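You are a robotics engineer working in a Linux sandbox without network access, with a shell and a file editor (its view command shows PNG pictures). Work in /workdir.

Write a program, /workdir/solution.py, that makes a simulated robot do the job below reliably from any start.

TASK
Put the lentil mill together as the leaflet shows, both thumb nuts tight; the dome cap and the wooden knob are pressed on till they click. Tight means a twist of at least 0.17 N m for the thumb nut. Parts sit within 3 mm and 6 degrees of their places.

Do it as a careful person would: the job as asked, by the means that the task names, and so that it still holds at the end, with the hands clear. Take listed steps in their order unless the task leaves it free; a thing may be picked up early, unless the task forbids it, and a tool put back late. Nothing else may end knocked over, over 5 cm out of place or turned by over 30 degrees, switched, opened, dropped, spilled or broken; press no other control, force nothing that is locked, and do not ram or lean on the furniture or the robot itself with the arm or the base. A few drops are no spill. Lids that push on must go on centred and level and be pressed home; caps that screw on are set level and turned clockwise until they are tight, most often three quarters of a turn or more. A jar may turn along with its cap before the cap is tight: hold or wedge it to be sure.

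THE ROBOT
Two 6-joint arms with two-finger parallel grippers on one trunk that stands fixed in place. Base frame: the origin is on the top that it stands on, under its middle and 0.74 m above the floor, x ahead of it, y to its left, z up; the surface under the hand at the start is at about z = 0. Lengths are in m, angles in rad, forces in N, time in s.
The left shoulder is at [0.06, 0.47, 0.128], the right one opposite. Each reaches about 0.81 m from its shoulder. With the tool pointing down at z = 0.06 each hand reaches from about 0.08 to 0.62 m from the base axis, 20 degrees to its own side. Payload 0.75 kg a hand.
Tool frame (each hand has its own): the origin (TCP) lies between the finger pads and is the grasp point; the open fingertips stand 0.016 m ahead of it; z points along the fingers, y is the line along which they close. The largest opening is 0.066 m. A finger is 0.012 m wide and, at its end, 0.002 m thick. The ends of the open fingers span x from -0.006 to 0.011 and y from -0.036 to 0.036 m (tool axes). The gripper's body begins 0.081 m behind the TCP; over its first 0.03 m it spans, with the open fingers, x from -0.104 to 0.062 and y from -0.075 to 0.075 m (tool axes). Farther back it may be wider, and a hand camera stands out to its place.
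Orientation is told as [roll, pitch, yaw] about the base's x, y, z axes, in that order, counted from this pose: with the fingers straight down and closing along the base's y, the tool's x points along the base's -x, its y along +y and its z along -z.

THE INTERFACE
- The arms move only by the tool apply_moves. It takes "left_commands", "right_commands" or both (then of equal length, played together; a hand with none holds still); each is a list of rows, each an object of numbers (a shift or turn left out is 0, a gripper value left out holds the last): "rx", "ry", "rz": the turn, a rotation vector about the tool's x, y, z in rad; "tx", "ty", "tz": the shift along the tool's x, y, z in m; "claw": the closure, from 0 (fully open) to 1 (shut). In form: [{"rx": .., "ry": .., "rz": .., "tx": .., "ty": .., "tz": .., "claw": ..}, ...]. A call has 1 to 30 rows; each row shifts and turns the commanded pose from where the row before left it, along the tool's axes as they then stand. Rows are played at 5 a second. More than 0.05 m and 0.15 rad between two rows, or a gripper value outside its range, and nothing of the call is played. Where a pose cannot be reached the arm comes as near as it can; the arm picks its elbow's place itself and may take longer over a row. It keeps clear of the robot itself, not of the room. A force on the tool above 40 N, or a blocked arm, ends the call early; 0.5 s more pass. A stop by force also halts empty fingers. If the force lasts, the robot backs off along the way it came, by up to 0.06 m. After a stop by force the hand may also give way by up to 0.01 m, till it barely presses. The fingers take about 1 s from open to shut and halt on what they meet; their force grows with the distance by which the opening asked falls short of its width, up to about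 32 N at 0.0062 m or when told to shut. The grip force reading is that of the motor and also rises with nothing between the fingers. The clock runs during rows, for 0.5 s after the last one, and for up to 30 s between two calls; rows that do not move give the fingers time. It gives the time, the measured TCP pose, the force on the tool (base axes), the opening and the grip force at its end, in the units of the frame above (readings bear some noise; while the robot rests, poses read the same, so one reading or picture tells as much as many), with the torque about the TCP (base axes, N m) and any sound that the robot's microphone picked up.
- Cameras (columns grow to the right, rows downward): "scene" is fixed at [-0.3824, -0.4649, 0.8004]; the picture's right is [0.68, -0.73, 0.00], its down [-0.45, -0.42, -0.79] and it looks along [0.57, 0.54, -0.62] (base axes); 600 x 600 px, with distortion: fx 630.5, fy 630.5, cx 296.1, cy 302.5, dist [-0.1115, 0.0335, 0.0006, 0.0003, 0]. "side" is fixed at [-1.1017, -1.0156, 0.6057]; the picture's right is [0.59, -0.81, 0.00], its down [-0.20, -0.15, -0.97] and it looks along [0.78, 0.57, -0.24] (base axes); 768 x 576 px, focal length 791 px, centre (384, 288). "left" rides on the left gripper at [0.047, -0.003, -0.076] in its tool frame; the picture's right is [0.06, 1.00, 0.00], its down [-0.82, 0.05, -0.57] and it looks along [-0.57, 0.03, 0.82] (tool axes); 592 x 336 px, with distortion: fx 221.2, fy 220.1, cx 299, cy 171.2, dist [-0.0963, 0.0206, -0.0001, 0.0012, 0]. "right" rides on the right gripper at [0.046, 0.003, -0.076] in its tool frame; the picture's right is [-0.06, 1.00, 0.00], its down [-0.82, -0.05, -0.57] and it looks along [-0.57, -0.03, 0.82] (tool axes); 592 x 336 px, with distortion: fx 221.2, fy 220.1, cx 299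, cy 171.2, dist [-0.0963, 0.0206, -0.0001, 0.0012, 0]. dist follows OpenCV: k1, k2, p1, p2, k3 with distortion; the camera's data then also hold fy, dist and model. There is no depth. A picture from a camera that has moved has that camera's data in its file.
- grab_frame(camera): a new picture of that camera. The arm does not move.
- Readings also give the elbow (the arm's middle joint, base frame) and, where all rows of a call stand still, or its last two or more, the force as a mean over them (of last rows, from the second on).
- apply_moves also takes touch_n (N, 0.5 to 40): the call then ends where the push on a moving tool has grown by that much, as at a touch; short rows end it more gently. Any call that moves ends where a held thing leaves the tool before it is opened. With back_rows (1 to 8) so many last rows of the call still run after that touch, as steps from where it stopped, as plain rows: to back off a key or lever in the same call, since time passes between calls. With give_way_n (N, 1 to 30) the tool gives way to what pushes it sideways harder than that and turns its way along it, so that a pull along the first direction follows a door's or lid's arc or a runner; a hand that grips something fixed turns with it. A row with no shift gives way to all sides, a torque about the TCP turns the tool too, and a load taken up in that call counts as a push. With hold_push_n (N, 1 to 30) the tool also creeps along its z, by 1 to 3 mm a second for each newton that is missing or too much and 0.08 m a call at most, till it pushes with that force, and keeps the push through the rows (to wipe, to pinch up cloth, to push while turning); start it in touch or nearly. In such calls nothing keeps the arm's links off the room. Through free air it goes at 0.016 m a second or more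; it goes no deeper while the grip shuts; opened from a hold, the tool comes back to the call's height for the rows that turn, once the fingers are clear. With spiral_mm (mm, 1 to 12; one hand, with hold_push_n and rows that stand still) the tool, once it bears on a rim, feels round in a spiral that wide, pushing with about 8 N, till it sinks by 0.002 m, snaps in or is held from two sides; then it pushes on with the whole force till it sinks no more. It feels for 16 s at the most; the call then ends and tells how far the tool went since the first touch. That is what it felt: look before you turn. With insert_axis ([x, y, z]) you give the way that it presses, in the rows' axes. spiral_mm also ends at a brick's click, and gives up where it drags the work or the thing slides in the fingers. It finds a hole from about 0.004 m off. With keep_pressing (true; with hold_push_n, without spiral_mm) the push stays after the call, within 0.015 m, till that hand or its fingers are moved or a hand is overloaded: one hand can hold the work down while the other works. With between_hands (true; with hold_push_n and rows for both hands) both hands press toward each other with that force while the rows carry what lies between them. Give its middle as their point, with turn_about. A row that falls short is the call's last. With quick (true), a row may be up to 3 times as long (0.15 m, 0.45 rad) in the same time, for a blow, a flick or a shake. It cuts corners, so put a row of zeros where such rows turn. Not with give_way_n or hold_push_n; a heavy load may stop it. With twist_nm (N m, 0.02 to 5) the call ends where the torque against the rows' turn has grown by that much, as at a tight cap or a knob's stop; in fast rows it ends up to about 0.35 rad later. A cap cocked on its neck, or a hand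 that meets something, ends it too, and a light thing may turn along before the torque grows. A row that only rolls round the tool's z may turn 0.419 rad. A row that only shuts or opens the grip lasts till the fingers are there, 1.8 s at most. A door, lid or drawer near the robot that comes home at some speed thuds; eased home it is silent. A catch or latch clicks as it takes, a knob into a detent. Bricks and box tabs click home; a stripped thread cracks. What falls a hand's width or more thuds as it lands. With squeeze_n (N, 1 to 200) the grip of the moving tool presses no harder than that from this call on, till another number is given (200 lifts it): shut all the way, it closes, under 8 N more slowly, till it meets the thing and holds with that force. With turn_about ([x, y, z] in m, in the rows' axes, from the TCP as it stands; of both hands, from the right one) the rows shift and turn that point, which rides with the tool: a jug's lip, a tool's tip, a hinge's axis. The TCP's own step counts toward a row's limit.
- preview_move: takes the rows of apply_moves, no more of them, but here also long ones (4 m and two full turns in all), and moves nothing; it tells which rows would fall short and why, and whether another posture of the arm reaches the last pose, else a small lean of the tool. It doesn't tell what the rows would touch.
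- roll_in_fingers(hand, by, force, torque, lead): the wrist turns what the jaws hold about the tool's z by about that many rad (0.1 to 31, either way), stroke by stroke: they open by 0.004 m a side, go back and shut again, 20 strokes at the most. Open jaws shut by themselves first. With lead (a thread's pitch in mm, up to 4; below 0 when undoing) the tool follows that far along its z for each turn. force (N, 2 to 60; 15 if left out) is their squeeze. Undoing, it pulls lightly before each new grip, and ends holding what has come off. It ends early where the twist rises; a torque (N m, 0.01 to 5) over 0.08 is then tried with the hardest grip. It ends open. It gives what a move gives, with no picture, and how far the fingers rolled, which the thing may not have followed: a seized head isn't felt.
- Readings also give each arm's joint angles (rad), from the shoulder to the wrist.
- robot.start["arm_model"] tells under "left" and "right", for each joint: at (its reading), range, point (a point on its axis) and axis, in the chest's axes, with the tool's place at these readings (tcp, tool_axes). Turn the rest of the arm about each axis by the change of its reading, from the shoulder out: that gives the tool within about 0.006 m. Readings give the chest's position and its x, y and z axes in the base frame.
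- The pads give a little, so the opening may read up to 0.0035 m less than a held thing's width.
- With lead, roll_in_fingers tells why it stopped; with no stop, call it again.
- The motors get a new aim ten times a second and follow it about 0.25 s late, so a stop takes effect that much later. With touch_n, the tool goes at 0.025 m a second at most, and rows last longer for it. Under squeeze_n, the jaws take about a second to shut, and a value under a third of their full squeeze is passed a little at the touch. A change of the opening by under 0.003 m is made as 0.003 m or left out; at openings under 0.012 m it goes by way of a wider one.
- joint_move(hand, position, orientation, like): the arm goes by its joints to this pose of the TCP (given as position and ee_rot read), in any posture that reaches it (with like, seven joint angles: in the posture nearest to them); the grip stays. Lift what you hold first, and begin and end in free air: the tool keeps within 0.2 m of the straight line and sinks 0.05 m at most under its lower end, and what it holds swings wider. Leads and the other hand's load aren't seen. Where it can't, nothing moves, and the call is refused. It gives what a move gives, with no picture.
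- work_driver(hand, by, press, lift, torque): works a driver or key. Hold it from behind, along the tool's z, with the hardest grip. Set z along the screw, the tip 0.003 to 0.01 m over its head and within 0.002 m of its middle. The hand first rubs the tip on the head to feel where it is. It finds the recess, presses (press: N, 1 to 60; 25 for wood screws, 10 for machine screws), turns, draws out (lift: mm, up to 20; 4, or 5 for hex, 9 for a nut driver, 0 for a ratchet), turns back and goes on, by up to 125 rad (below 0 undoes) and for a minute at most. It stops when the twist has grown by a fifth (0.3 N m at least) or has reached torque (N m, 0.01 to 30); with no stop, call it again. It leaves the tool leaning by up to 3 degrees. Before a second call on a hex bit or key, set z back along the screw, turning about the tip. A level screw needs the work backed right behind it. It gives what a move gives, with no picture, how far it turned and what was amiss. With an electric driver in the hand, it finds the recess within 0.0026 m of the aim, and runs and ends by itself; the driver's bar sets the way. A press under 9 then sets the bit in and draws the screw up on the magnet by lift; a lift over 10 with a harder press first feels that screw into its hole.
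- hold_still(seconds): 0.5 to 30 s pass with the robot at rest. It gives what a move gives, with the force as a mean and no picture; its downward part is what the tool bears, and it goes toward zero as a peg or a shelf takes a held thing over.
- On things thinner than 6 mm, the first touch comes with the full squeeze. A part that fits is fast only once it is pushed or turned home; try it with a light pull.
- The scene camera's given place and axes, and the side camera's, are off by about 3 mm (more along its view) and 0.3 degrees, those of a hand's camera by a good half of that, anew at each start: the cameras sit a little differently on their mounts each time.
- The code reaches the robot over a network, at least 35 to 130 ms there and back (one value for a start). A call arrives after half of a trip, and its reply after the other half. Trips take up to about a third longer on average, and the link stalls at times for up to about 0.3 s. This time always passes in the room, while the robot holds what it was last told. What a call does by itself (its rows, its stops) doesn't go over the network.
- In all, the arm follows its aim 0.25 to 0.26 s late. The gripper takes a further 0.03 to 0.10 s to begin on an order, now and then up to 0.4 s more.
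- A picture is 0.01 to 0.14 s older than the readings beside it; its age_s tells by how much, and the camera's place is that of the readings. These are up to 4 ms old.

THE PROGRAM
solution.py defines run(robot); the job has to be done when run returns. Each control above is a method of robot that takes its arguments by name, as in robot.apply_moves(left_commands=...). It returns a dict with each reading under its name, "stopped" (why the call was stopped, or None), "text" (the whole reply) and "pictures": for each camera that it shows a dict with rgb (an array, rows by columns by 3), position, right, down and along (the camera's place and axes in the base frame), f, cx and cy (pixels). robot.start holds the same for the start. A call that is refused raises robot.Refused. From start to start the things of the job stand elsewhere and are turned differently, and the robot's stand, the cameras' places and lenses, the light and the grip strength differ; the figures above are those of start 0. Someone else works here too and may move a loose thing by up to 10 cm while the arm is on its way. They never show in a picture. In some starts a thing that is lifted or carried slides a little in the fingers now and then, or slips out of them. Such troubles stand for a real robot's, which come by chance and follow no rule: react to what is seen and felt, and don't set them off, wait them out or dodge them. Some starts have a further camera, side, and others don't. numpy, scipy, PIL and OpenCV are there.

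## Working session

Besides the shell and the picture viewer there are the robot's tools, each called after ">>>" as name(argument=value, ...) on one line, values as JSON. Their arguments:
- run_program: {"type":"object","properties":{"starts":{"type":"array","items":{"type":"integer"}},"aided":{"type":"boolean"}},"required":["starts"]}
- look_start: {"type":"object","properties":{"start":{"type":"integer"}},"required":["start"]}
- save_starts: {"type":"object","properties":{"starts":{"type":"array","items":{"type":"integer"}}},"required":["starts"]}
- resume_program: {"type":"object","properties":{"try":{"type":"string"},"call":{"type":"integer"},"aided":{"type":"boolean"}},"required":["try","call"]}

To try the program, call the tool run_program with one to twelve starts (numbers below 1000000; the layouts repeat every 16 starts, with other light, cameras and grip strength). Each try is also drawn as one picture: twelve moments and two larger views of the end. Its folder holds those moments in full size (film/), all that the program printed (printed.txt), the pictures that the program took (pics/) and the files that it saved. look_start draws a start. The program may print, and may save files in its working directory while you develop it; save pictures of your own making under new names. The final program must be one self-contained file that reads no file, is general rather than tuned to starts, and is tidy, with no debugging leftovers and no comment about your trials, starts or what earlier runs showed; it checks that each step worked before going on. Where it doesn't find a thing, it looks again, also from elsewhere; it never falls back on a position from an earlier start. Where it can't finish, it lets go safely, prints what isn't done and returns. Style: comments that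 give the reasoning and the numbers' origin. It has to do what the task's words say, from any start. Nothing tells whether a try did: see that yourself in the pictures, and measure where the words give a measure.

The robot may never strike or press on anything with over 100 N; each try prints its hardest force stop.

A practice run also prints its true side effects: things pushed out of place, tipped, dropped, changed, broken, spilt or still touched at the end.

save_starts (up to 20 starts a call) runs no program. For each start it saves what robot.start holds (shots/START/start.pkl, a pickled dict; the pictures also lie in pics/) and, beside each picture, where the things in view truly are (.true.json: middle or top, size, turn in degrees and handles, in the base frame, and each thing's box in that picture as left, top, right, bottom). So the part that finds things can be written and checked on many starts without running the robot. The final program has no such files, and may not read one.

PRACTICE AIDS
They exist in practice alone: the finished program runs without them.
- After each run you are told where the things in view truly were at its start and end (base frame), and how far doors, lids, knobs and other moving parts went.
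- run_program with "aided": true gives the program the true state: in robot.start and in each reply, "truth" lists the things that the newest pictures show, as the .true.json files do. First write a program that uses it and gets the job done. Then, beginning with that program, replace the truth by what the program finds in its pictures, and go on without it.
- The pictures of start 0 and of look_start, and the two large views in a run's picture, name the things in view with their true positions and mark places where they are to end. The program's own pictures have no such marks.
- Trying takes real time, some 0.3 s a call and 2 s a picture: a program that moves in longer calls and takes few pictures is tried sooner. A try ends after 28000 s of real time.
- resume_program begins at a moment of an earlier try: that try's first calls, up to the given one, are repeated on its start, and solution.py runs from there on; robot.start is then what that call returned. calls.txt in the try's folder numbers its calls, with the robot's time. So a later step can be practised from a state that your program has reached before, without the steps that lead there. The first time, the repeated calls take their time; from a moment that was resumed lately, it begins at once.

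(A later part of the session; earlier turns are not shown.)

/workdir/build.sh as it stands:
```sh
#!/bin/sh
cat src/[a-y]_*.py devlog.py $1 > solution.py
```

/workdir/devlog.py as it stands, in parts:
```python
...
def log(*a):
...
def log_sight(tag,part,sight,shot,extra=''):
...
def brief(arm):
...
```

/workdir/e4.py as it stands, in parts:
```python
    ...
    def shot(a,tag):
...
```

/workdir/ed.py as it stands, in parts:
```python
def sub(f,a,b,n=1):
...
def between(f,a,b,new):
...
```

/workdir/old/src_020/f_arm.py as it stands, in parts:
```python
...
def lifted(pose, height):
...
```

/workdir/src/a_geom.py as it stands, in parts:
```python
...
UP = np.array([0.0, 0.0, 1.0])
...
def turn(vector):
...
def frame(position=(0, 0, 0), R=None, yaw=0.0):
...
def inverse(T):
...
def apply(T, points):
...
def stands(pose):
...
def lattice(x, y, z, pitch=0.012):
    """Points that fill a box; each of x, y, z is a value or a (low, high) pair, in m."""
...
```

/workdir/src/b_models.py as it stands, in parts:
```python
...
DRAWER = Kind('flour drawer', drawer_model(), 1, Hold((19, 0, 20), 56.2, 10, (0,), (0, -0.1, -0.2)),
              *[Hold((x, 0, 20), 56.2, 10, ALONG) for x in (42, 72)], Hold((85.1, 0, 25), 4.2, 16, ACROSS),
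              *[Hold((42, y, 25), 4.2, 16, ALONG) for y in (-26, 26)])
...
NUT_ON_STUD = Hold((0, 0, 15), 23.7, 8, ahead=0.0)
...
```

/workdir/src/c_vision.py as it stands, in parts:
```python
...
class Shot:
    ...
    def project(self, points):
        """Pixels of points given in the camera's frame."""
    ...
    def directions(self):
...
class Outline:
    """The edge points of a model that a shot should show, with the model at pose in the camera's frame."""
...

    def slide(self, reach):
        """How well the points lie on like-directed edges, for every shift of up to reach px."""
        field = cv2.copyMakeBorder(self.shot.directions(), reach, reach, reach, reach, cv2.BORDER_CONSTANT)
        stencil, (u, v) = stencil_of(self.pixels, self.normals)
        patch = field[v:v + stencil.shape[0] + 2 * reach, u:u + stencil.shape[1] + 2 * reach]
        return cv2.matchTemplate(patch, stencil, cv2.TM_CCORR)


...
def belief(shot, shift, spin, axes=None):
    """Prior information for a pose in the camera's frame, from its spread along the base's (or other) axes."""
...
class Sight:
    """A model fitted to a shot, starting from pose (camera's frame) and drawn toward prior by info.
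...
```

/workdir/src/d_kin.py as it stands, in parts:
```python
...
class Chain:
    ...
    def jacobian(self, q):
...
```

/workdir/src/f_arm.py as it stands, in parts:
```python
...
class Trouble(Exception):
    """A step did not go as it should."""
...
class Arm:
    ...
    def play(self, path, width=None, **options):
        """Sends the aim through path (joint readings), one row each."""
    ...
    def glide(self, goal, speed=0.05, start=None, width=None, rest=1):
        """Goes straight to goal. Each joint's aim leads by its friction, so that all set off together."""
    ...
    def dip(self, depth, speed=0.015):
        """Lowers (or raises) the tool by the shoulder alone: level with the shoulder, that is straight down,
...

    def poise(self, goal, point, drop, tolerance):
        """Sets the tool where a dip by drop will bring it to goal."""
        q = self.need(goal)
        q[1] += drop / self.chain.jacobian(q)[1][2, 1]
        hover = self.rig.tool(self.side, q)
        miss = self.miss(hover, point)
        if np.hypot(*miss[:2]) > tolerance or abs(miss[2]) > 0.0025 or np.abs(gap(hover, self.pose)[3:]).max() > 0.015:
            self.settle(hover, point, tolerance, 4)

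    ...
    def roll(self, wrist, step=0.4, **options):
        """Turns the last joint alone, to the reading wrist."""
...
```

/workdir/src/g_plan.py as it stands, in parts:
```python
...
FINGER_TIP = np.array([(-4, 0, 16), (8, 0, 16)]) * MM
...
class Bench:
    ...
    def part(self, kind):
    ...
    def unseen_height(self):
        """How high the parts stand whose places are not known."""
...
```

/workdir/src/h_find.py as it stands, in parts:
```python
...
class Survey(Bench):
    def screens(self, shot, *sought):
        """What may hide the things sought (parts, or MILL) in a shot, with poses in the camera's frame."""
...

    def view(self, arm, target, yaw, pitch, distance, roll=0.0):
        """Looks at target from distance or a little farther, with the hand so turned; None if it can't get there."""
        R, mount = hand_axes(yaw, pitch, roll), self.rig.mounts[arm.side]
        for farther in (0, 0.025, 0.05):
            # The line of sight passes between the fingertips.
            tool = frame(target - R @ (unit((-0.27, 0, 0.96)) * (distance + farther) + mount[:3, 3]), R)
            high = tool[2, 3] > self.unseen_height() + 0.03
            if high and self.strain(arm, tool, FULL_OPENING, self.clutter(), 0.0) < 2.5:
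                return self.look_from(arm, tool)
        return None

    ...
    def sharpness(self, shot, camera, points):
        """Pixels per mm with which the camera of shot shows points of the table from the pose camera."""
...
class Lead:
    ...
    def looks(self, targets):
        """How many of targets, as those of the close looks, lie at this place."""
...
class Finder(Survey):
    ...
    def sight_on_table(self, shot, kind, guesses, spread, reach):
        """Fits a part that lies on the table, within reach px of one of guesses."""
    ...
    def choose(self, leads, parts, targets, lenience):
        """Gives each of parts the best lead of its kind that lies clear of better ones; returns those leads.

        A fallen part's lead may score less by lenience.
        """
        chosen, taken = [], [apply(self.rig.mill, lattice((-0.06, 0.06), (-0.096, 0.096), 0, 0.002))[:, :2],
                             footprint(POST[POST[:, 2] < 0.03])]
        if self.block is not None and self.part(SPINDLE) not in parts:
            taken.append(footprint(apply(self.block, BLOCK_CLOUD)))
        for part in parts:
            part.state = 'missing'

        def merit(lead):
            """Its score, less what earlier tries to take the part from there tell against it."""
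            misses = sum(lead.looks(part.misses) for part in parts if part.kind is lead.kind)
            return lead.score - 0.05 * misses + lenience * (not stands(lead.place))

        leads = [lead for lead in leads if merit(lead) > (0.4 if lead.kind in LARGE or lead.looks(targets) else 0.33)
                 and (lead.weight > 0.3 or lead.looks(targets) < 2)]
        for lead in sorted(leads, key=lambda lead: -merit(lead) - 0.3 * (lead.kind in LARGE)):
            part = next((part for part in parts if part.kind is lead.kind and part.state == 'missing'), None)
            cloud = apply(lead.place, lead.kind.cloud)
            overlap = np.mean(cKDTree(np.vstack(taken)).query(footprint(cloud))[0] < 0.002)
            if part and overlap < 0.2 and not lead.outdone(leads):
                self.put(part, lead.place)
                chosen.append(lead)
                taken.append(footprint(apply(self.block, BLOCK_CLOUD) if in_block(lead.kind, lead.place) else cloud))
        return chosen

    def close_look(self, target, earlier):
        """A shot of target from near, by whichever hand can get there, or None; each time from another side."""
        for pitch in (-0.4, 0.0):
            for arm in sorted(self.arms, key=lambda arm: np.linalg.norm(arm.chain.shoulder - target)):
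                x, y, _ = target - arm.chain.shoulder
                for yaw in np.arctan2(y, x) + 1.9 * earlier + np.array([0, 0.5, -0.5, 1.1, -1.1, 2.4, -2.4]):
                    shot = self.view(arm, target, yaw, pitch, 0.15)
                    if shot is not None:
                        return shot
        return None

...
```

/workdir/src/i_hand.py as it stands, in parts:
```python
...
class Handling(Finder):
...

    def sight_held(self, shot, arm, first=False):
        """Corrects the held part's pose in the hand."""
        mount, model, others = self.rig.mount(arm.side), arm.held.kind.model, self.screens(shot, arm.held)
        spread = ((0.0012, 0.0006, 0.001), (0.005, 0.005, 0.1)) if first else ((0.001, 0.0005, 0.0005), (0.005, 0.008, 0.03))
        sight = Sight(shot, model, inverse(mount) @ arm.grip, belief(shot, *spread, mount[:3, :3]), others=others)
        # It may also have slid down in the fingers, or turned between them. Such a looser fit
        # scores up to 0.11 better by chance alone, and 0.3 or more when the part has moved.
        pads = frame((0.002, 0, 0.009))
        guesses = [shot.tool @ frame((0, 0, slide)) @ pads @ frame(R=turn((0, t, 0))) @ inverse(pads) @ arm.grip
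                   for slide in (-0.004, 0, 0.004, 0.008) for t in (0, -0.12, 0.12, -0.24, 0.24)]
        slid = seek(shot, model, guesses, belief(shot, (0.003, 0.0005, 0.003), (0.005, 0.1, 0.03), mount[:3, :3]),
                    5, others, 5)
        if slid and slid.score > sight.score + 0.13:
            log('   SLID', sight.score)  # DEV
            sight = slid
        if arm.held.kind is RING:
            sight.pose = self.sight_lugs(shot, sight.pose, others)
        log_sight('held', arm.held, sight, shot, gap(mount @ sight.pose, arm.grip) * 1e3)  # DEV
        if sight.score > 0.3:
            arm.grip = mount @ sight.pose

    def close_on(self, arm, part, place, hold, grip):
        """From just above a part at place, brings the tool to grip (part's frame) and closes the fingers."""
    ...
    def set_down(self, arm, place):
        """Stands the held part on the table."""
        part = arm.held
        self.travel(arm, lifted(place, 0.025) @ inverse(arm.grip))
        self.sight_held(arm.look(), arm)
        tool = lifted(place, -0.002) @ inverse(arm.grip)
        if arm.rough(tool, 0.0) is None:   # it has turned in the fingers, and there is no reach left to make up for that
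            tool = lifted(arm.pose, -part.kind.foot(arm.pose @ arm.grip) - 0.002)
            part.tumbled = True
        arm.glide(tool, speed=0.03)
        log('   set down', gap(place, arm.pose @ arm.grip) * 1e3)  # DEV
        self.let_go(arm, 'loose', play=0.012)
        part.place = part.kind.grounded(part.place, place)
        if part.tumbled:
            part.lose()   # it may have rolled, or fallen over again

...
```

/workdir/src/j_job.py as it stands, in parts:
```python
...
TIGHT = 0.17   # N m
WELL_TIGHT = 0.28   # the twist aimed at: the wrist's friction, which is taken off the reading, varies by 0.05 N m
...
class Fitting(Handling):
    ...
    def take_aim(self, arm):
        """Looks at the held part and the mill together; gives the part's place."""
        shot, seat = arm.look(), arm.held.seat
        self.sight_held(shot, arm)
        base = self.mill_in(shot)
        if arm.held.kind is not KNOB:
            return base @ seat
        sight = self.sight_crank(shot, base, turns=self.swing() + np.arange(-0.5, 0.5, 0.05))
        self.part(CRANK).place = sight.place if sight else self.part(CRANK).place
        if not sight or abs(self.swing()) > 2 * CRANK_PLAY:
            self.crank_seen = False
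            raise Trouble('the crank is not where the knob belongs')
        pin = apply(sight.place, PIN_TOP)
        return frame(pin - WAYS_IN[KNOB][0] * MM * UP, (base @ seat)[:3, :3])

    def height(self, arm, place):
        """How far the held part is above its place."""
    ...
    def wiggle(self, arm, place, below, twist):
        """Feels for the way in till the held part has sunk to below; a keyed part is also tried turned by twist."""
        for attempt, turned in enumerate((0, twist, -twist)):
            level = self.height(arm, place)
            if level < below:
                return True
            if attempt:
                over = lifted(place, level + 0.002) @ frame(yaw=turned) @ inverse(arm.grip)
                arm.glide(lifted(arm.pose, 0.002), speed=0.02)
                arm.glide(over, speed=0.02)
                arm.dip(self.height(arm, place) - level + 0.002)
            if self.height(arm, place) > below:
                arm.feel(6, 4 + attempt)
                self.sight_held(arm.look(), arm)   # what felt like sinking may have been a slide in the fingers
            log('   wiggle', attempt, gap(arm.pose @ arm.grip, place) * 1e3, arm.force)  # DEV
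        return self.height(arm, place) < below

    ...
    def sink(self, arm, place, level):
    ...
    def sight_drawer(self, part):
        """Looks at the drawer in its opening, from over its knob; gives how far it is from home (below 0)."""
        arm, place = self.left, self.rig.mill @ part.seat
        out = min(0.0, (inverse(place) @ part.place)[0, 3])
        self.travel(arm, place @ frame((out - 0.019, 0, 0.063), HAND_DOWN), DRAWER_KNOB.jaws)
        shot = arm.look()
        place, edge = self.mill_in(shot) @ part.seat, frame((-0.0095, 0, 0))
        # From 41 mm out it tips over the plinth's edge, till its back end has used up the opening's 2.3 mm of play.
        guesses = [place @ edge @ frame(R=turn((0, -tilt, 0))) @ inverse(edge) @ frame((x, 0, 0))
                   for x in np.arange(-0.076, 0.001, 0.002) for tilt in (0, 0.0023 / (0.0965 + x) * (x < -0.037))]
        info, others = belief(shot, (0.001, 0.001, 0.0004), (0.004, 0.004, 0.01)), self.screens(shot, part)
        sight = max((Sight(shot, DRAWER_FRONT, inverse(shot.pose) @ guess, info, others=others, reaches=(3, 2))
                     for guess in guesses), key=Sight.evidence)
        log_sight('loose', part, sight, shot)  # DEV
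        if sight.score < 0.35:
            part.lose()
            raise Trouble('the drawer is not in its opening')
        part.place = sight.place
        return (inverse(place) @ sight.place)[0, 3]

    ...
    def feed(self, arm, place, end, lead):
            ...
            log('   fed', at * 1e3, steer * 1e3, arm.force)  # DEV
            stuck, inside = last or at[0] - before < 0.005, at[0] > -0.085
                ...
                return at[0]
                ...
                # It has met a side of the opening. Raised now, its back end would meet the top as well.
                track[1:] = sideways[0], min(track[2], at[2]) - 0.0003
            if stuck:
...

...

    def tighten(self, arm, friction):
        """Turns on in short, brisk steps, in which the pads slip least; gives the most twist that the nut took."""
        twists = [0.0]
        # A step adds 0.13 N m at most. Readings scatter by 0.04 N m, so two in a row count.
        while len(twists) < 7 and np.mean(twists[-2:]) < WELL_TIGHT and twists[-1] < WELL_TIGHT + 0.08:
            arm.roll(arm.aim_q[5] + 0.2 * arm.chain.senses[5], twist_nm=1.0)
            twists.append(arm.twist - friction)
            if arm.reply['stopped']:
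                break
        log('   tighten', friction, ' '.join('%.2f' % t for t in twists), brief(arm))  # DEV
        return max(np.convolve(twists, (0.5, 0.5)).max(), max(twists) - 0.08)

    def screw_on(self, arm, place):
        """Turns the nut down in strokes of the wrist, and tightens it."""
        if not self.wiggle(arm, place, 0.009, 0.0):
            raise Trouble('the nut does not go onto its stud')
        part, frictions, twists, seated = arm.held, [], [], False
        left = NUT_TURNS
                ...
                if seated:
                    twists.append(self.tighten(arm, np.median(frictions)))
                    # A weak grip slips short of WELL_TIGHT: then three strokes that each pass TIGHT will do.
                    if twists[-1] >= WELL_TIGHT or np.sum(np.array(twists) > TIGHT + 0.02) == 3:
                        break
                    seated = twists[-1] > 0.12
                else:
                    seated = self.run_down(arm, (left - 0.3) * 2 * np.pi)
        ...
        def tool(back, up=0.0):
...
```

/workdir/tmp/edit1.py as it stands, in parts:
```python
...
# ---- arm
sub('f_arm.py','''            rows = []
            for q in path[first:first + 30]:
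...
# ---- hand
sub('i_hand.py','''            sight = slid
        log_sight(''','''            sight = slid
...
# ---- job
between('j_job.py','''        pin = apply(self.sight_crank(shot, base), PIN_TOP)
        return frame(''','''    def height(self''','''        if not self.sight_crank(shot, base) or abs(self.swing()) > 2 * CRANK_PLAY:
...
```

```bash
cd /workdir && cat src/g_plan.py
```

```text
# ----------------------------------------------------------------------------
# Room for the hand, and ways to hold a part
# ----------------------------------------------------------------------------

def hull_planes(corners):
    return np.unique(ConvexHull(np.array(corners) * MM).equations.round(6), axis=0)


def box_corners(x, y, z):
    return [(a, b, c) for a in x for b in y for c in z]


# Convex pieces of the gripper (mm, tool's frame; a finger's y counts outward from its pad).
FINGER_TIP = np.array([(-4, 0, 16), (8, 0, 16)]) * MM
FINGER_SOLIDS = [hull_planes(box_corners((-4, 8), (0, 2.5), (16.5,)) + box_corners((-6, 11), (0, 5), (6,))
                             + box_corners((-22, 18), (0, 32), (-44,))),
                 hull_planes(box_corners((-22, 25), (0, 33), (-44,)) + box_corners((-27, 25), (0, 51), (-52, -81)))]
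# The fingers' rail, the wrist, a bracket on one side and the camera on the other.
BODY = [box_corners((-30, 28), (-76, 76), (-80, -112)), box_corners((-34, 34), (-34, 34), (-112, -230)),
        box_corners((-106, 0), (-28, 28), (-98, -160)), box_corners((28, 66), (-20, 20), (-66, -100))]
BODY_CORNERS, BODY_SOLIDS = np.vstack(BODY) * MM, [hull_planes(corners) for corners in BODY]


def outside(planes, points):
    """At least how far the nearest of points (3 by n) lies outside a convex solid."""
    return (planes[:, :3] @ points + planes[:, 3:]).max(0).min(initial=1.0)


def room(tool, opening, points, load=None):
    """The least gap between points and the hand at tool; load is a held part's hull in the tool's frame."""
    local = tool[:3, :3].T @ (points - tool[:3, 3]).T
    local = local[:, (local[0] ** 2 + local[1] ** 2 < 0.15 ** 2) & (local[2] < (0.04 if load is None else 0.13))]
    folded = np.array([local[0], np.abs(local[1]) - opening / 2, local[2]])
    gaps = [outside(planes, folded) for planes in FINGER_SOLIDS] + [outside(planes, local) for planes in BODY_SOLIDS]
    gaps.append(apply(tool, BODY_CORNERS)[:, 2].min())   # the table
    return min(gaps + ([] if load is None else [outside(load, local)]))


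def grip_pose(hold, spin, pitch, floors=()):
    """The tool in the part's frame, with the point of hold 7 mm up from the fingertips.

    These stay above each of floors, given as a normal and a height along it, or else above that of hold.
    """
    R = hand_axes(spin, pitch)
    tool = frame(hold.point - R @ (hold.ahead, 0, 9 * MM), R)
    tips = np.vstack([FINGER_TIP + (0, side * (hold.jaws / 2 + 2.5 * MM), 0) for side in (-1, 1)])
    for normal, height in floors or [(UP, hold.floor)]:
        way = normal - R[:, 1] * (normal @ R[:, 1])   # the part stays midway between the fingers
        tool[:3, 3] += way * max(0.0, height - (apply(tool, tips) @ normal).min()) / (way @ normal)
    return tool


Grip = namedtuple('Grip', 'strain hold tool')
LEAN_COST = 3.0   # strain per rad of the hand's lean


def grips_for(kind, holds, before=UP, after=UP):
    """The grips, easiest first, for a part whose direction before points up when it is taken, and after when it is left.

    To tip it, the hand leans half that turn one way at first, and as far the other way in the end.
    """
    grips = []
    for hold in dict.fromkeys([*holds, *[hold.snug for hold in holds]]):
        floors = [(UP, hold.floor) if up[2] > 0.95 else (up, (kind.cloud @ up).min() + 2 * MM) for up in (before, after)]
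        for spin in hold.spins:
            ups = np.array([before, after]) @ turn((0, 0, spin))
            askew = np.abs(ups[:, 1]).max()   # of the closing axis; it is best level
            for lean in hold.leans if askew < (0.55 if kind is CRANK else 0.2) else ():
                tool = grip_pose(hold, spin, np.arctan2(*ups.sum(0)[::2]) + lean, floors)
                strain = LEAN_COST * (abs(lean) + askew) + hold.across * abs(np.sin(spin))
                grips.append(Grip(strain + (hold.snug is not holds[0].snug) + (hold not in holds), hold, tool))
    return sorted(grips, key=lambda grip: grip.strain)


def endwise_grips(kind, up):
    """Grips across the two ends of a part on its side: one that has rolled against something may offer no others."""
    along = unit(UP - up * up[2])
    level = frame(R=np.array([np.cross(along, up), along, up]).T)
    cloud = kind.cloud @ level[:3, :3] / MM
    strip = cloud[np.abs(cloud[:, 0] - cloud[:, 0].min() - np.ptp(cloud[:, 0]) / 2) < 8]   # what comes between the pads
    size = np.ptp(strip, axis=0)
    if abs(up[2]) > 0.9 or size[1] > 40:
        return []
    holds = Hold(strip.max(0) - (size[0] / 2, size[1] / 2, 8), size[1], cloud[:, 2].min() + 2, ALONG),
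    grips = [Grip(grip.strain + 1.5, grip.hold, level @ grip.tool) for grip in grips_for(kind, holds)]
    holds[0].point = holds[0].snug.point = apply(level, holds[0].point)
    return grips


# The robot's camera post stands on the base's origin and leans back.
POST = np.array([(r * np.cos(a) - 0.2 * z, r * np.sin(a), z) for a in np.arange(0, 6.2, np.pi / 8)
                 for r, z in [(0.055, 0.02), (0.055, 0.04)] + [(0.03, z) for z in np.arange(0.06, 0.5, 0.02)]])

LEAFLET_CLOUD = np.array([np.array(LEAFLET_SIZE) * (s, y, s) for s in np.linspace(0, 1, 28)
                          for y in np.linspace(-1, 1, 35)]) * MM
MILL_CLOUD = np.vstack([MILL.cloud(), lattice((FRONT * MM, -FRONT * MM), (-0.085, 0.085), DECK * MM)])
BLOCK_CLOUD = BLOCK.cloud()
# Another job's tools and boxes lie at the right, from 0.37 m beside the mill on; none is over 0.06 m high.
NEIGHBOURS = lattice((-0.2, 0.2), (-0.45, -0.37), 0.06, 0.015)
WALL_Y = 0.50   # the room's wall, from the mill, less a margin


class Part:
    """One of the parts. seat is where it belongs in the mill's frame, place where it is or last was."""

    def __init__(self, kind, seat):
        self.kind, self.seat, self.place = kind, seat, None
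        self.state = 'missing'   # or 'loose' on the table, 'held', 'perched' on the mill but not home, 'fitted'
        self.on_stud = False     # a nut's thread has been started
        self.tumbled = False     # it may have fallen over
        self.misses = []         # where the hand went for it in vain

    def lose(self):
        self.state, self.tumbled = 'missing', True

    @property
    def cloud(self):
        return apply(self.place, self.kind.cloud)

    def alike(self, place):
        """Of the poses that look like place, the one that is headed most like the part's own."""
        turned = yaw_of(inverse(place) @ self.place)
        return place @ frame(yaw=turned - wrap(turned, 2 * np.pi / self.kind.fold) if self.kind.fold else turned)


class Bench:
    """What stands where, and how the arms get about among it."""

    def __init__(self, robot):
        self.robot, self.rig = robot, Rig(robot.start)
        self.arms = self.left, self.right = [Arm(robot, side, self.rig) for side in SIDES]
        self.parts, self.leaflet, self.block = [Part(*step) for step in STEPS], None, None

    def part(self, kind):
        return next(part for part in self.parts if part.kind is kind)

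    def those(self, *states):
        return [part for part in self.parts if part.state in states]

    def unseen_height(self):
        """How high the parts stand whose places are not known."""
        return max([0.0] + [part.kind.top(rest) + 0.005 for part in self.those('missing') for rest in part.kind.rests])

    def clutter(self, without=None, more=()):
        """Points on everything but the part without, which has room around it even among the neighbours."""
        neighbours = apply(self.rig.mill, NEIGHBOURS)
        if without is not None and without.state == 'loose':
            neighbours = neighbours[cKDTree(without.cloud[:, :2]).query(neighbours[:, :2])[0] > 0.03]
        clouds = [apply(self.rig.mill, MILL_CLOUD), neighbours, POST, *more]
        clouds += [part.cloud for part in self.those('loose', 'perched', 'fitted') if part is not without]
        if self.leaflet is not None:
            clouds.append(apply(self.leaflet, LEAFLET_CLOUD))
        if self.block is not None:
            clouds.append(apply(self.block, BLOCK_CLOUD))
        return np.vstack(clouds)

    def off_wall(self, arm, q, tool):
        """The upper arm (0.3 m long, some 0.06 by 0.1 m thick) leans back toward the wall when the hand is near."""
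        elbow = arm.chain.shoulder[1] + (0.3 * np.sin(-q[1]) + 0.03) * np.sin(q[0]) + 0.05 * abs(np.cos(q[0]))
        return self.rig.mill[1, 3] + WALL_Y - max(elbow, apply(tool, BODY_CORNERS)[:, 1].max() + 0.005)

    def strain(self, arm, tool, opening, clutter, rise):
        """How ill a pose suits, with a straight way up by rise: 0 at best, infinite if it can't be had."""
        q, above = arm.rough(tool), arm.rough(lifted(tool, rise))
        if q is None or above is None or min(self.off_wall(arm, q, tool), self.off_wall(arm, above, tool)) < 0:
            return np.inf
        # What lies lower than the fingertips is no matter.
        clutter = clutter[clutter[:, 2] > apply(tool, FINGER_TIP)[:, 2].min() - 1.2 * MM]
        gaps = 1.0
        for share in (0, 0.5, 1):
            gaps = min(gaps, room(lifted(tool, rise * share), opening, clutter))
            if gaps < 1.5 * MM:
                return np.inf
        return 3 * max(0.0, 1 - gaps / 0.009) ** 2 + 0.02 * q[5] ** 4 + 5 * max(0.0, 0.8 - above[2])

    def cruising(self, arm, q):
        """A posture high over everything, near the readings q."""
        x, y, _ = arm.chain.shoulder
        reach = np.clip(np.hypot(*(self.rig.tool(arm.side, q)[:2, 3] - (x, y))), 0.35, 0.46)
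        return np.r_[q[0], arm.rough(frame((x + reach, y, 0.25), hand_axes()))[1:5], q[5]]

    def route(self, arm, goal, opening):
        """Stops (joint readings) on a free way to the readings goal."""
        clutter, load = self.clutter(), None
        if arm.held:
            corners = apply(arm.grip, arm.held.kind.cloud)
            load = ConvexHull(corners).equations

        def freedom(q):
            tool = self.rig.tool(arm.side, q)
            low = apply(tool, corners if arm.held else FINGER_TIP)[:, 2].min() - self.unseen_height()
            return min(room(tool, opening, clutter, load), low, self.off_wall(arm, q, tool) + 0.02)

        def detours(q):
            up = arm.rough(lifted(self.rig.tool(arm.side, q), 0.04))
            high = self.cruising(arm, q)
            return [way for way in ([], [up], [high], [up, high]) if all(stop is not None for stop in way)]

        ends = [(self.rig.tool(arm.side, q)[:3, 3], freedom(q)) for q in (arm.q, goal)]
        ways = [out + back[::-1] + [goal] for out in detours(arm.q) for back in detours(goal)]
        best = (-np.inf, None)
        for way in sorted(ways, key=lambda way: np.abs(np.diff([arm.q] + way, axis=0))[:, :3].sum() + 0.01 * len(way)):
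            spare = np.inf
            for a, b in zip([arm.q] + way, way):
                for q in np.linspace(a, b, 2 + int(np.abs(b - a).max() / 0.04))[1:]:
                    if spare > best[0]:
                        # 20 mm all the way, but near an end no more than there is at that end.
                        at = self.rig.tool(arm.side, q)[:3, 3]
                        wanted = min([0.02] + [free - 0.002 + 0.2 * np.linalg.norm(at - end) for end, free in ends])
                        spare = min(spare, freedom(q) - wanted)
            if spare >= 0:
                return way
            best = max(best, (spare, way), key=lambda pair: pair[0])
        log('   tight route', best[0] * 1e3)  # DEV
        if best[0] < -0.012:
            raise Trouble('no free way for the hand')
        return best[1]

    def travel(self, arm, tool, width=None):
        goal = tool if tool.ndim == 1 else arm.need(tool)
        with suppress(self.robot.Refused):   # at the very edge of its reach
            arm.anchor()
        arm.swing(self.route(arm, goal, max(arm.opening, width or 0)), width=width)

    def make_way(self, arm):
        """Sends the other arm home."""
        other = self.right if arm is self.left else self.left
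        if np.abs(other.q - other.home).max() > 0.05:
            self.travel(other, other.home)

    def rise_clear(self, arm):
        """Draws the hand, and what it holds, straight up from among the things beside it."""
        tool, clutter = arm.pose, self.clutter()
        lowest = np.vstack([FINGER_TIP] + ([apply(arm.grip, arm.held.kind.cloud)] if arm.held else []))
        beside = clutter[np.hypot(*(clutter[:, :2] - tool[:2, 3]).T) < 0.04, 2]
        rise = min(0.12, beside.max(initial=self.unseen_height()) + 0.012 - apply(tool, lowest)[:, 2].min())
        while rise > 0.002 and arm.rough(lifted(tool, rise), 0.0) is None:
            rise -= 0.01
        if rise > 0.002:
            arm.glide(lifted(tool, rise), rest=0)
```

```bash
cd /workdir && export PYTHONPATH=/workdir:$PYTHONPATH OPENBLAS_NUM_THREADS=1 && python3 nuts.py 'runs/030*'; grep -h -A22 "STEP thumb nut" runs/030_start88/dev.txt | head -5;  grep -h "tighten\|rolled\|regrip" runs/030_start88/dev.txt | cut -c1-140 | sed -n 10,45p; cat mv.py
```

```text
030_start81 32.5 []
030_start82 25.0 [(25.0, [0.31]), (35.0, [0.23, 0.18, 0.3])]
030_start83 31.1 [(29.0, [0.24]), (25.0, [0.18])]
030_start84 32.95 [(33.0, [0.19, 0.2, 0.26]), (19.0, [0.23])]
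030_start85 33.05 [(29.0, [0.34]), (27.0, [0.24, 0.18])]
030_start86 29.2 [(25.0, [0.31]), (27.0, [0.29])]
030_start87 33.0 [(31.0, [0.36]), (28.0, [0.31])]
030_start88 22.0 [(29.0, [0.23, 0.14, 0.17, 0.18, 0.21, 0.2]), (29.0, [0.24, 0.21, 0.21])]
030_start89 31.9 [(26.0, [0.21, 0.29]), (25.0, [0.19])]
030_start90 33.0 []
030_start91 29.1 [(24.0, [0.29]), (26.0, [0.28, 0.19, 0.15, 0.22, 0.25])]
030_start92 24.9 [(29.0, [0.26, 0.1, 0.15, 0.16, 0.17, 0.21]), (31.0, [0.17, 0.13, 0.24, 0.19, 0.12, 0.11, 0.19])]
STEP thumb nut loose 1 417.2
  plan thumb nut 0.001 [array([ 0., -0.]), array([  0. , -59.3])]
   #58 loose 0.63 146 [362.4 377.8   0.8] 0  T[370, 372, 8] -115 0
   #59 loose 0.67 146 [362.5 378.    0.9] 0  T[370, 372, 8] -115 0
   arrive [0.9 0.2 2. ] [-0.5 -6.3 -0.7]
   regrip 0.16 [ 0.4 -0.8 -0.4] [-1.4 -2.8  1. ]
   rolled 0.917 0.11 [-0.9 -1.6  1.5] 22.8 False
   regrip 0.1 [-0.7 -0.3 -2. ] [4.3 5.9 6.4]
   rolled -0.017 0.13 [-4.4  1.3  4.1] 22.4 False
   regrip 0.09 [ 0.5 -0.5  2.7] [-11.  -15.5  -2.6]
   rolled -0.057 -0.25 [-1.1  0.7 -1.1] 22.0 True
   regrip 0.14 [-0.2  0.4  0.7] [ -4.8 -10.4  -3.9]
   tighten 0.115 0.00 -0.00 0.23 0.22 0.08 0.16 -0.10 
   rolled -0.247 0.01 [-0.5 -5.1 -0.3] 19.8 True
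   regrip 0.1 [ 1.3 -0.2 -1.9] [ 2.1 -1.  -1.3]
   tighten 0.11 0.00 0.10 -0.06 0.26 0.02 0.15 -0.05 
   rolled -0.438 0.06 [-0.7 -5.6  4.9] 19.4 True
   regrip 0.12 [0.1 0.9 0.4] [ 2.3  2.6 -0.5]
   tighten 0.115 0.00 0.07 0.07 0.26 0.08 0.17 -0.05 
   rolled -0.629 0.06 [-2.4 -3.2  4.3] 20.1 True
   regrip 0.08 [-0.4  0.2 -0.9] [1.8 9.1 3. ]
   tighten 0.11 0.00 0.11 0.01 0.27 0.09 0.15 -0.08 
   rolled -0.819 0.03 [-3.6 -2.4  1. ] 19.4 True
   regrip 0.09 [-1.6 -0.6  1.3] [-0.6 -2.1 -4.7]
   tighten 0.105 0.00 0.08 0.17 -0.07 0.10 0.32 0.10 
   rolled -1.008 0.21 [-0.1 -9.   1.4] 13.3 True
   regrip 0.06 [0.5 0.7 1. ] [ 0.4  2.8 -0.7]
   tighten 0.1 0.00 0.22 0.18 -0.03 0.13 -0.09 -0.11 
   rolled 5.564 0.16 [ 2.1 -4.1  4.4] 22.0 False
   regrip 0.06 [-0.9  0.3  0.3] [-7.1  1.7  1. ]
   rolled 4.626 0.06 [ 1.3 -1.5  5.4] 23.2 False
   regrip 0.08 [-0.5  0.1 -0.7] [ 5.1  4.4 -3.2]
   rolled 3.689 0.14 [-2.1  3.3  1.4] 22.0 False
   regrip 0.09 [-0.2  0.6 -1.1] [ 7.7  3.5 -4.2]
   rolled 2.752 0.1 [-2.9  4.3  0.8] 22.0 False
   regrip 0.06 [-1.7  1.2 -1.3] [5.5 3.5 2. ]
   rolled 1.814 0.13 [-3.2  4.1  1. ] 23.2 False
   regrip 0.13 [-0.5  0.3 -0.6] [6.6 6.2 2.6]
   rolled 0.878 0.12 [ 1.7 -3.3  5. ] 22.0 False
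   regrip 0.13 [0.1 0.6 1.4] [ 0.6 -2.3 -0.6]
   rolled -0.057 0.16 [-1.2  0.8 -0.1] 22.0 False
from lib2 import *
run,t0,t1=sys.argv[1],float(sys.argv[2]),float(sys.argv[3])
for side,path,q,f,op,held,t in loadall(f'runs/{run}/moves.pkl'):
    if t0<=t<=t1: print(side[0],t,len(path),'aim0',(ch[side].forward(path[0])[:3,3]*1e3).round(1),'aim',(ch[side].forward(path[-1])[:3,3]*1e3).round(1),'at',(ch[side].forward(q)[:3,3]*1e3).round(1),f,round(op*1e3,1))
```

```bash
cd /workdir && export PYTHONPATH=/workdir:$PYTHONPATH OPENBLAS_NUM_THREADS=1 && cp -r src old/src_030b && cat > tmp/e.py <<'E'
from ed import *
# 1 dense slid search
sub('c_vision.py','''    def slide(self, reach):
''','''    def agreement(self, seen):
        """How well the points lie on like-directed edges, for each row of seen: places for them in the camera's frame."""
        nx, ny = self.normals.T
        field = cv2.remap(self.shot.directions(), self.shot.project(seen).astype(np.float32), None, cv2.INTER_LINEAR)
        return (field[..., 0] * (nx * nx - ny * ny) + field[..., 1] * 2 * nx * ny).mean(1)

    def slide(self, reach):
''')
sub('c_vision.py','''"""How well the points lie on like-directed edges, for every shift of up to reach px."""''','''"""The same for every shift of up to reach px."""''')
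between('i_hand.py','    def sight_held(self','        if slid and slid.score','''    def sight_slid(self, shot, arm, others):
        """Fits the held part anywhere that it may have slid to between the pads, or turned to about them."""
        mount, model, pads = self.rig.mount(arm.side), arm.held.kind.model, frame((0.002, 0, 0.009))
        shifts, found = lattice((-0.007, 0.007), 0, (-0.007, 0.012), 0.001) @ mount[:3, :3], []
        for tilt in np.arange(-0.48, 0.5, 0.03):
            pose = inverse(mount) @ pads @ frame(R=turn((0, tilt, 0))) @ inverse(pads) @ arm.grip
            outline = Outline(shot, model, pose, others)
            if len(outline.points) >= 12:
                scores = outline.agreement(apply(pose, outline.points) + shifts[:, None]) - 0.1 * abs(tilt)
                found.append((scores.max(), frame(shifts[scores.argmax()]) @ pose))
        info = belief(shot, (0.003, 0.0005, 0.003), (0.005, 0.1, 0.03), mount[:3, :3])
        sights = [Sight(shot, model, pose, info, others=others) for _, pose in sorted(found, key=lambda f: -f[0])[:5]]
        return max(sights, key=lambda sight: sight.score, default=None)

    def sight_held(self, shot, arm, first=False):
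        """Corrects the held part's pose in the hand; tells whether it was made out."""
        mount, model, others = self.rig.mount(arm.side), arm.held.kind.model, self.screens(shot, arm.held)
        spread = ((0.0012, 0.0006, 0.001), (0.005, 0.005, 0.1)) if first else ((0.001, 0.0005, 0.0005), (0.005, 0.008, 0.03))
        sight = Sight(shot, model, inverse(mount) @ arm.grip, belief(shot, *spread, mount[:3, :3]), others=others)
        # The looser fit scores up to 0.11 better by chance alone, and 0.25 or more when the part has moved.
        slid = self.sight_slid(shot, arm, others)
''')
sub('i_hand.py','''            arm.grip = mount @ sight.pose
''','''            arm.grip = mount @ sight.pose
        return sight.score > 0.3
''')
# 6
sub('j_job.py','''        self.sight_held(shot, arm)
        base =''','''        if not self.sight_held(shot, arm):
            raise Trouble('the %s is not made out in the fingers' % arm.held.kind.name)
        base =''')
# 2 reversed drawer
sub('i_hand.py','''        log_sight('loose', part, sight, shot)  # DEV
        if not sight or sight.score < (0.36''','''        if kind is DRAWER and stands(part.place):
            # From afar it is much the same back to front; from here the right way round scores 0.1 to 0.2 more.
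            about = [guess @ frame((0.088, 0, 0), yaw=np.pi) for guess in guesses]
            other = self.sight_on_table(shot, kind, about, 0.02, reach)
            sight = other if sight and other and other.score > sight.score + 0.03 else sight
        log_sight('loose', part, sight, shot)  # DEV
        if not sight or sight.score < (0.36''')
# 3
sub('j_job.py','track[1:] = sideways[0], min','track[1:] = sideways[0] if sideways else 0, min')
# 4
sub('f_arm.py','''    def poise(self''','''    def ease(self, rise):
        """Raises the tool from a push, when its aim is unsure by 10 mm: in small steps, till the readings show the rise."""
        goal, step = self.pose[2, 3] + rise, np.array([0, 0.0025 / self.chain.jacobian(self.q)[1][2, 1], 0, 0, 0, 0])
        for _ in range(12):
            if self.pose[2, 3] < goal - 0.001:
                self.play([self.aim_q + step])

    def poise(self''')
sub('j_job.py','''        level = self.height(arm, place)
        if level > 0.001:
            self.sink(arm, place, -0.003)
        elif level < -0.002:
            arm.dip(level + 0.001)   # pushed past its seat, it has tilted in the fingers and would spring back
''','''        level = min(apply(inverse(place) @ arm.pose @ arm.grip, point)[2] - point[2] for point in (0 * UP, kind.hold.point))
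        if level > 0.001:
            self.sink(arm, place, -0.003)
        elif level < -0.002:
            arm.ease(-level - 0.001)   # pushed past its seat, it has tilted in the fingers and would spring back
''')
# 5
sub('i_hand.py','''        arm.glide(tool, speed=0.03)
        log('   set down\'''','''        try:
            arm.glide(lifted(tool, max(0.0, 0.001 - apply(tool, FINGER_TIP)[:, 2].min())), speed=0.03)
        except Trouble:
            if not arm.reply['stopped']:
                raise
            part.tumbled = True   # it has met the table sooner than was thought, or has left the fingers
        log('   set down\'''')
# 7
sub('h_find.py','''                 and (lead.weight > 0.3 or lead.looks(targets) < 2)]''','''                 and (lead.weight > (0.15 if lead.score > 0.65 else 0.3) or lead.looks(targets) < 2)]''')
sub('h_find.py','''    def view(self, arm, target, yaw, pitch, distance, roll=0.0):
''','''    def view(self, arm, target, yaw, pitch, distance, roll=0.0, on_table=False):
''')
sub('h_find.py','''            high = tool[2, 3] > self.unseen_height() + 0.03
            if high and''','''            high = tool[2, 3] > self.unseen_height() + 0.03
            hidden = on_table and not self.sharpness(arm.blank, tool @ mount, target[None] * (1, 1, 0.5))[0]
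            if high and not hidden and''')
sub('h_find.py','self.view(arm, target, yaw, pitch, 0.15)','self.view(arm, target, yaw, pitch, 0.15, on_table=True)')
# 8
between('j_job.py','    def tighten(self','    def screw_on','''    def tighten(self, arm, friction):
        """Turns on in short, brisk steps, in which the pads slip least; gives the twist that the nut took at each."""
        twists = [0.0]
        while len(twists) < 6 and np.mean(twists[-2:]) < WELL_TIGHT and twists[-1] < WELL_TIGHT + 0.08:
            arm.roll(arm.aim_q[5] + 0.2 * arm.chain.senses[5], twist_nm=1.0)
            twists.append(arm.twist - friction)
            # Once the pads slip the nut gets no tighter, and they would walk off it.
            slipping = max(twists) > max(0.15, twists[-1] + 0.08) or arm.opening < NUT_ON_STUD.width - 0.003
            if slipping or arm.reply['stopped']:
                break
        log('   tighten', friction, ' '.join('%.2f' % t for t in twists), brief(arm))  # DEV
        return twists

''')
sub('j_job.py','''                    twists.append(self.tighten(arm, np.median(frictions)))
                    # A weak grip slips short of WELL_TIGHT: then three strokes that each pass TIGHT will do.
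                    if twists[-1] >= WELL_TIGHT or np.sum(np.array(twists) > TIGHT + 0.02) == 3:
                        break
                    seated = twists[-1] > 0.12
''','''                    twists = self.tighten(arm, np.median(frictions))
                    # Readings scatter by 0.04 N m, so it takes two: in a row, or from two strokes if the pads slip.
                    passes += max(twists) > TIGHT + 0.03
                    if np.mean(twists[-2:]) >= WELL_TIGHT or passes == 2:
                        break
                    seated = passes or max(twists) > 0.12
''')
sub('j_job.py','part, frictions, twists, seated = arm.held, [], [], False','part, frictions, passes, seated = arm.held, [], 0, False')
E
python3 tmp/e.py && grep -n "NUT_ON_STUD" src/b_models.py && sed -n '/^class Hold/,/^STEPS/p' src/b_models.py
```

```text
186:NUT_ON_STUD = Hold((0, 0, 15), 23.7, 8, ahead=0.0)
class Hold:
    """A way to hold a part: the pads close on point, across width, with the fingertips no lower than floor.

    spins lists the hand's headings in the part's frame, where only some will do; across is the strain
    of a heading along the part's y. The point lies ahead of the wrist's axis, along the tool's x, by as
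    much as the middle of the pads does.
    """

    def __init__(self, point, width, floor, spins=np.arange(24) * np.pi / 12, leans=LEANS, ahead=2.0, across=0.0):
        self.point, self.spins, self.leans, self.across = np.array(point) * MM, spins, leans, across
        self.width, self.floor, self.ahead = width * MM, floor * MM, ahead * MM
        self.jaws = min(FULL_OPENING, self.width + 0.018)   # the opening with which the hand comes down
        self.snug = copy(self)   # the same, for where there is little room
        self.snug.jaws, self.snug.snug = min(FULL_OPENING, self.width + 0.01), self.snug

    def fits(self, opening):
        """Whether shut fingers that read opening have the part between them; the pads give by up to 3.5 mm."""
        return max(0.001, self.width - 0.005) < opening < self.width + 0.003


class Kind:
    """A sort of part. The first of its holds is for fitting it; the others will do for moving it about.

    fold is the order of its symmetry about z (0: round). After a fall it may also come to rest
    tilted about its y by one of tilts, or about its x by one of rolls (degrees).
    """

    def __init__(self, name, model, fold, *holds, tilts=(), rolls=()):
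        self.name, self.model, self.fold = name, model, fold
        self.holds, self.hold = holds, holds[0]
        self.cloud = model.cloud()
        self.rests = [self.resting(turn(np.radians(t)))
                      for t in [(0, 0, 0)] + [(0, t, 0) for t in tilts] + [(t, 0, 0) for t in rolls]]

    def resting(self, R):
        """The pose with axes R in which it lies on the table, in the middle of its footprint."""
        cloud = self.cloud @ R.T
        return frame(-cloud.min(0) - np.ptp(cloud, axis=0) * (0.5, 0.5, 0), R)

    def foot(self, place):
        return apply(place, self.cloud)[:, 2].min()

    def top(self, place):
        return apply(place, self.cloud)[:, 2].max()

    def grounded(self, place, like):
        """place, put back on what the part rests on at like."""
        place = upright(place) if stands(like) else place
        return lifted(place, self.foot(like) - self.foot(place))

    def turns(self, step=np.pi / 12):
        """The turns about z that leave it looking the same."""
        return np.arange(0, 2 * np.pi - 1e-6, 2 * np.pi / self.fold if self.fold else step)


ALONG, ACROSS = (0, np.pi), (np.pi / 2, -np.pi / 2)
# Only with the hand headed like the drawer does its camera show the mill's opening. Leaning
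# forward, the fingers would meet the mill; leaning far back, the drawer's front plate.
DRAWER = Kind('flour drawer', drawer_model(), 1, Hold((19, 0, 20), 56.2, 10, (0,), (0, -0.1, -0.2)),
              *[Hold((x, 0, 20), 56.2, 10, ALONG) for x in (42, 72)], Hold((85.1, 0, 25), 4.2, 16, ACROSS),
              *[Hold((42, y, 25), 4.2, 16, ALONG) for y in (-26, 26)])
DRAWER_KNOB = Hold((-19, 0, 18.5), 16.8, 0)
# All that shows of the drawer once it is in, as seen from over its knob: edges that are rounded seem to lie lower.
DRAWER_FRONT = Model(Block((-6.3, -32.7, 0.5), (0, 32.7, 35.4), 1.2),
                     Lathe([(4.5, 6.3), (4.5, 15.1), (8.4, 15.1), (8.4, 20.3), (2.5, 23.5), (0, 23.5)], rims=[2, 4],
                           pitch=1.2, place=frame((0, 0, 18.3 * MM), turn((0, -np.pi / 2, 0)))))
SPINDLE = Kind('spindle', spindle_model(), 4, Hold((0, 0, 58), 10, 40), tilts=[92.5])
CONE = Kind('cone burr', Model(Lathe([(0, 0), (14, 0), (14, 10), (10.2, 20), (0, 20)], rims=[1, 3]),
                               Wire(square(5.2, 0), pitch=1), Wire(square(5.2, 20), pitch=1)),
            4, Hold((0, 0, 8), 28.3, 2.5), tilts=[90, 111, 180])
# On the ring the fingertips stay clear of its seat's rim. Its lugs have 1 mm of play, best judged from along them.
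RING = Kind('ring burr', ring_model(), 2, Hold((0, 0, 15), 47.8, 11.5, across=0.4), rolls=[90, 180])
HOPPER = Kind('hopper', hopper_model(), 2, Hold((0, 0, 30), 19.2, 24, ACROSS), Hold((0, 0, 30), 19.2, 24))
# A nut is turned about the wrist's axis: the hand is upright, and the nut on that axis or nearly.
NUT = Kind('thumb nut', Model(Lathe([(3.6, 0), (6.8, 0), (6.8, 5), (11.7, 5), (11.7, 15), (3.1, 15), (3.6, 0)],
                                    rims=range(6), pitch=1)),
           0, Hold((0, 0, 15), 23.7, 7, leans=(0,), ahead=1.0), Hold((0, 0, 13), 23.7, 5), tilts=[45, 90, 180])
NUT_ON_STUD = Hold((0, 0, 15), 23.7, 8, ahead=0.0)
COLLAR = Kind('spacer collar', Model(Lathe([(10.55, 0), (10.55, 9.8), (5.15, 9.8), (5.15, 0), (10.55, 0)],
                                           rims=[0, 1, 2], pitch=1)), 0, Hold((0, 0, 7), 21, 2), tilts=[90])
CRANK = Kind('mill crank', crank_model(), 1, Hold((25, 0, 8), 11, 2.5, ALONG), Hold((45, 0, 8), 11, 2.5, ALONG),
             Hold((0, 0, 8), 21, 2.5), Hold((CRANK_LENGTH, 0, 20), 6.8, 13.5), tilts=[190], rolls=[90, -90])
CAP = Kind('dome cap', Model(dome(0)), 0, Hold((0, 0, 6), 17, 2), tilts=[90, 180])
KNOB = Kind('wooden knob', Model(knob_body(0, 0)), 0, Hold((0, 0, 18), 26.6, 11), tilts=[71, 88, 127, 180])
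KNOB_HEIGHT = 0.0292
RING_BODY, RING_LUGS = Model(RING.model.shapes[0]), Model(*RING.model.shapes[1:])
SPINDLE_IN_BLOCK = Model(*SPINDLE.model.shapes, *BLOCK.shapes)
CAPPED_CRANK = Model(*CRANK.model.shapes, dome(11.7))
KNOBBED_CRANK = Model(*CAPPED_CRANK.shapes, knob_body(CRANK_LENGTH, 13))
CRANK_SAG = frame(R=turn((0, 0.05, 0)))   # the play on its square lets the crank hang by 3 degrees
PIN_TOP = np.array([CRANK_LENGTH, 0, 25]) * MM


def seat(x, y, z, yaw=0.0):
    return frame(np.array([x, y, z]) * MM, yaw=yaw)


# The leaflet's steps, with each part's place in the mill's frame. The crank points at the right-hand stud.
STEPS = [(DRAWER, seat(FRONT, 0, PLINTH)),
```

```bash
cd /workdir && export PYTHONPATH=/workdir:$PYTHONPATH OPENBLAS_NUM_THREADS=1 && ./build.sh e0.py && python3 -c "import solution" && (python3 -m pyflakes solution.py 2>/dev/null | head)
```

```text
(no output)
```

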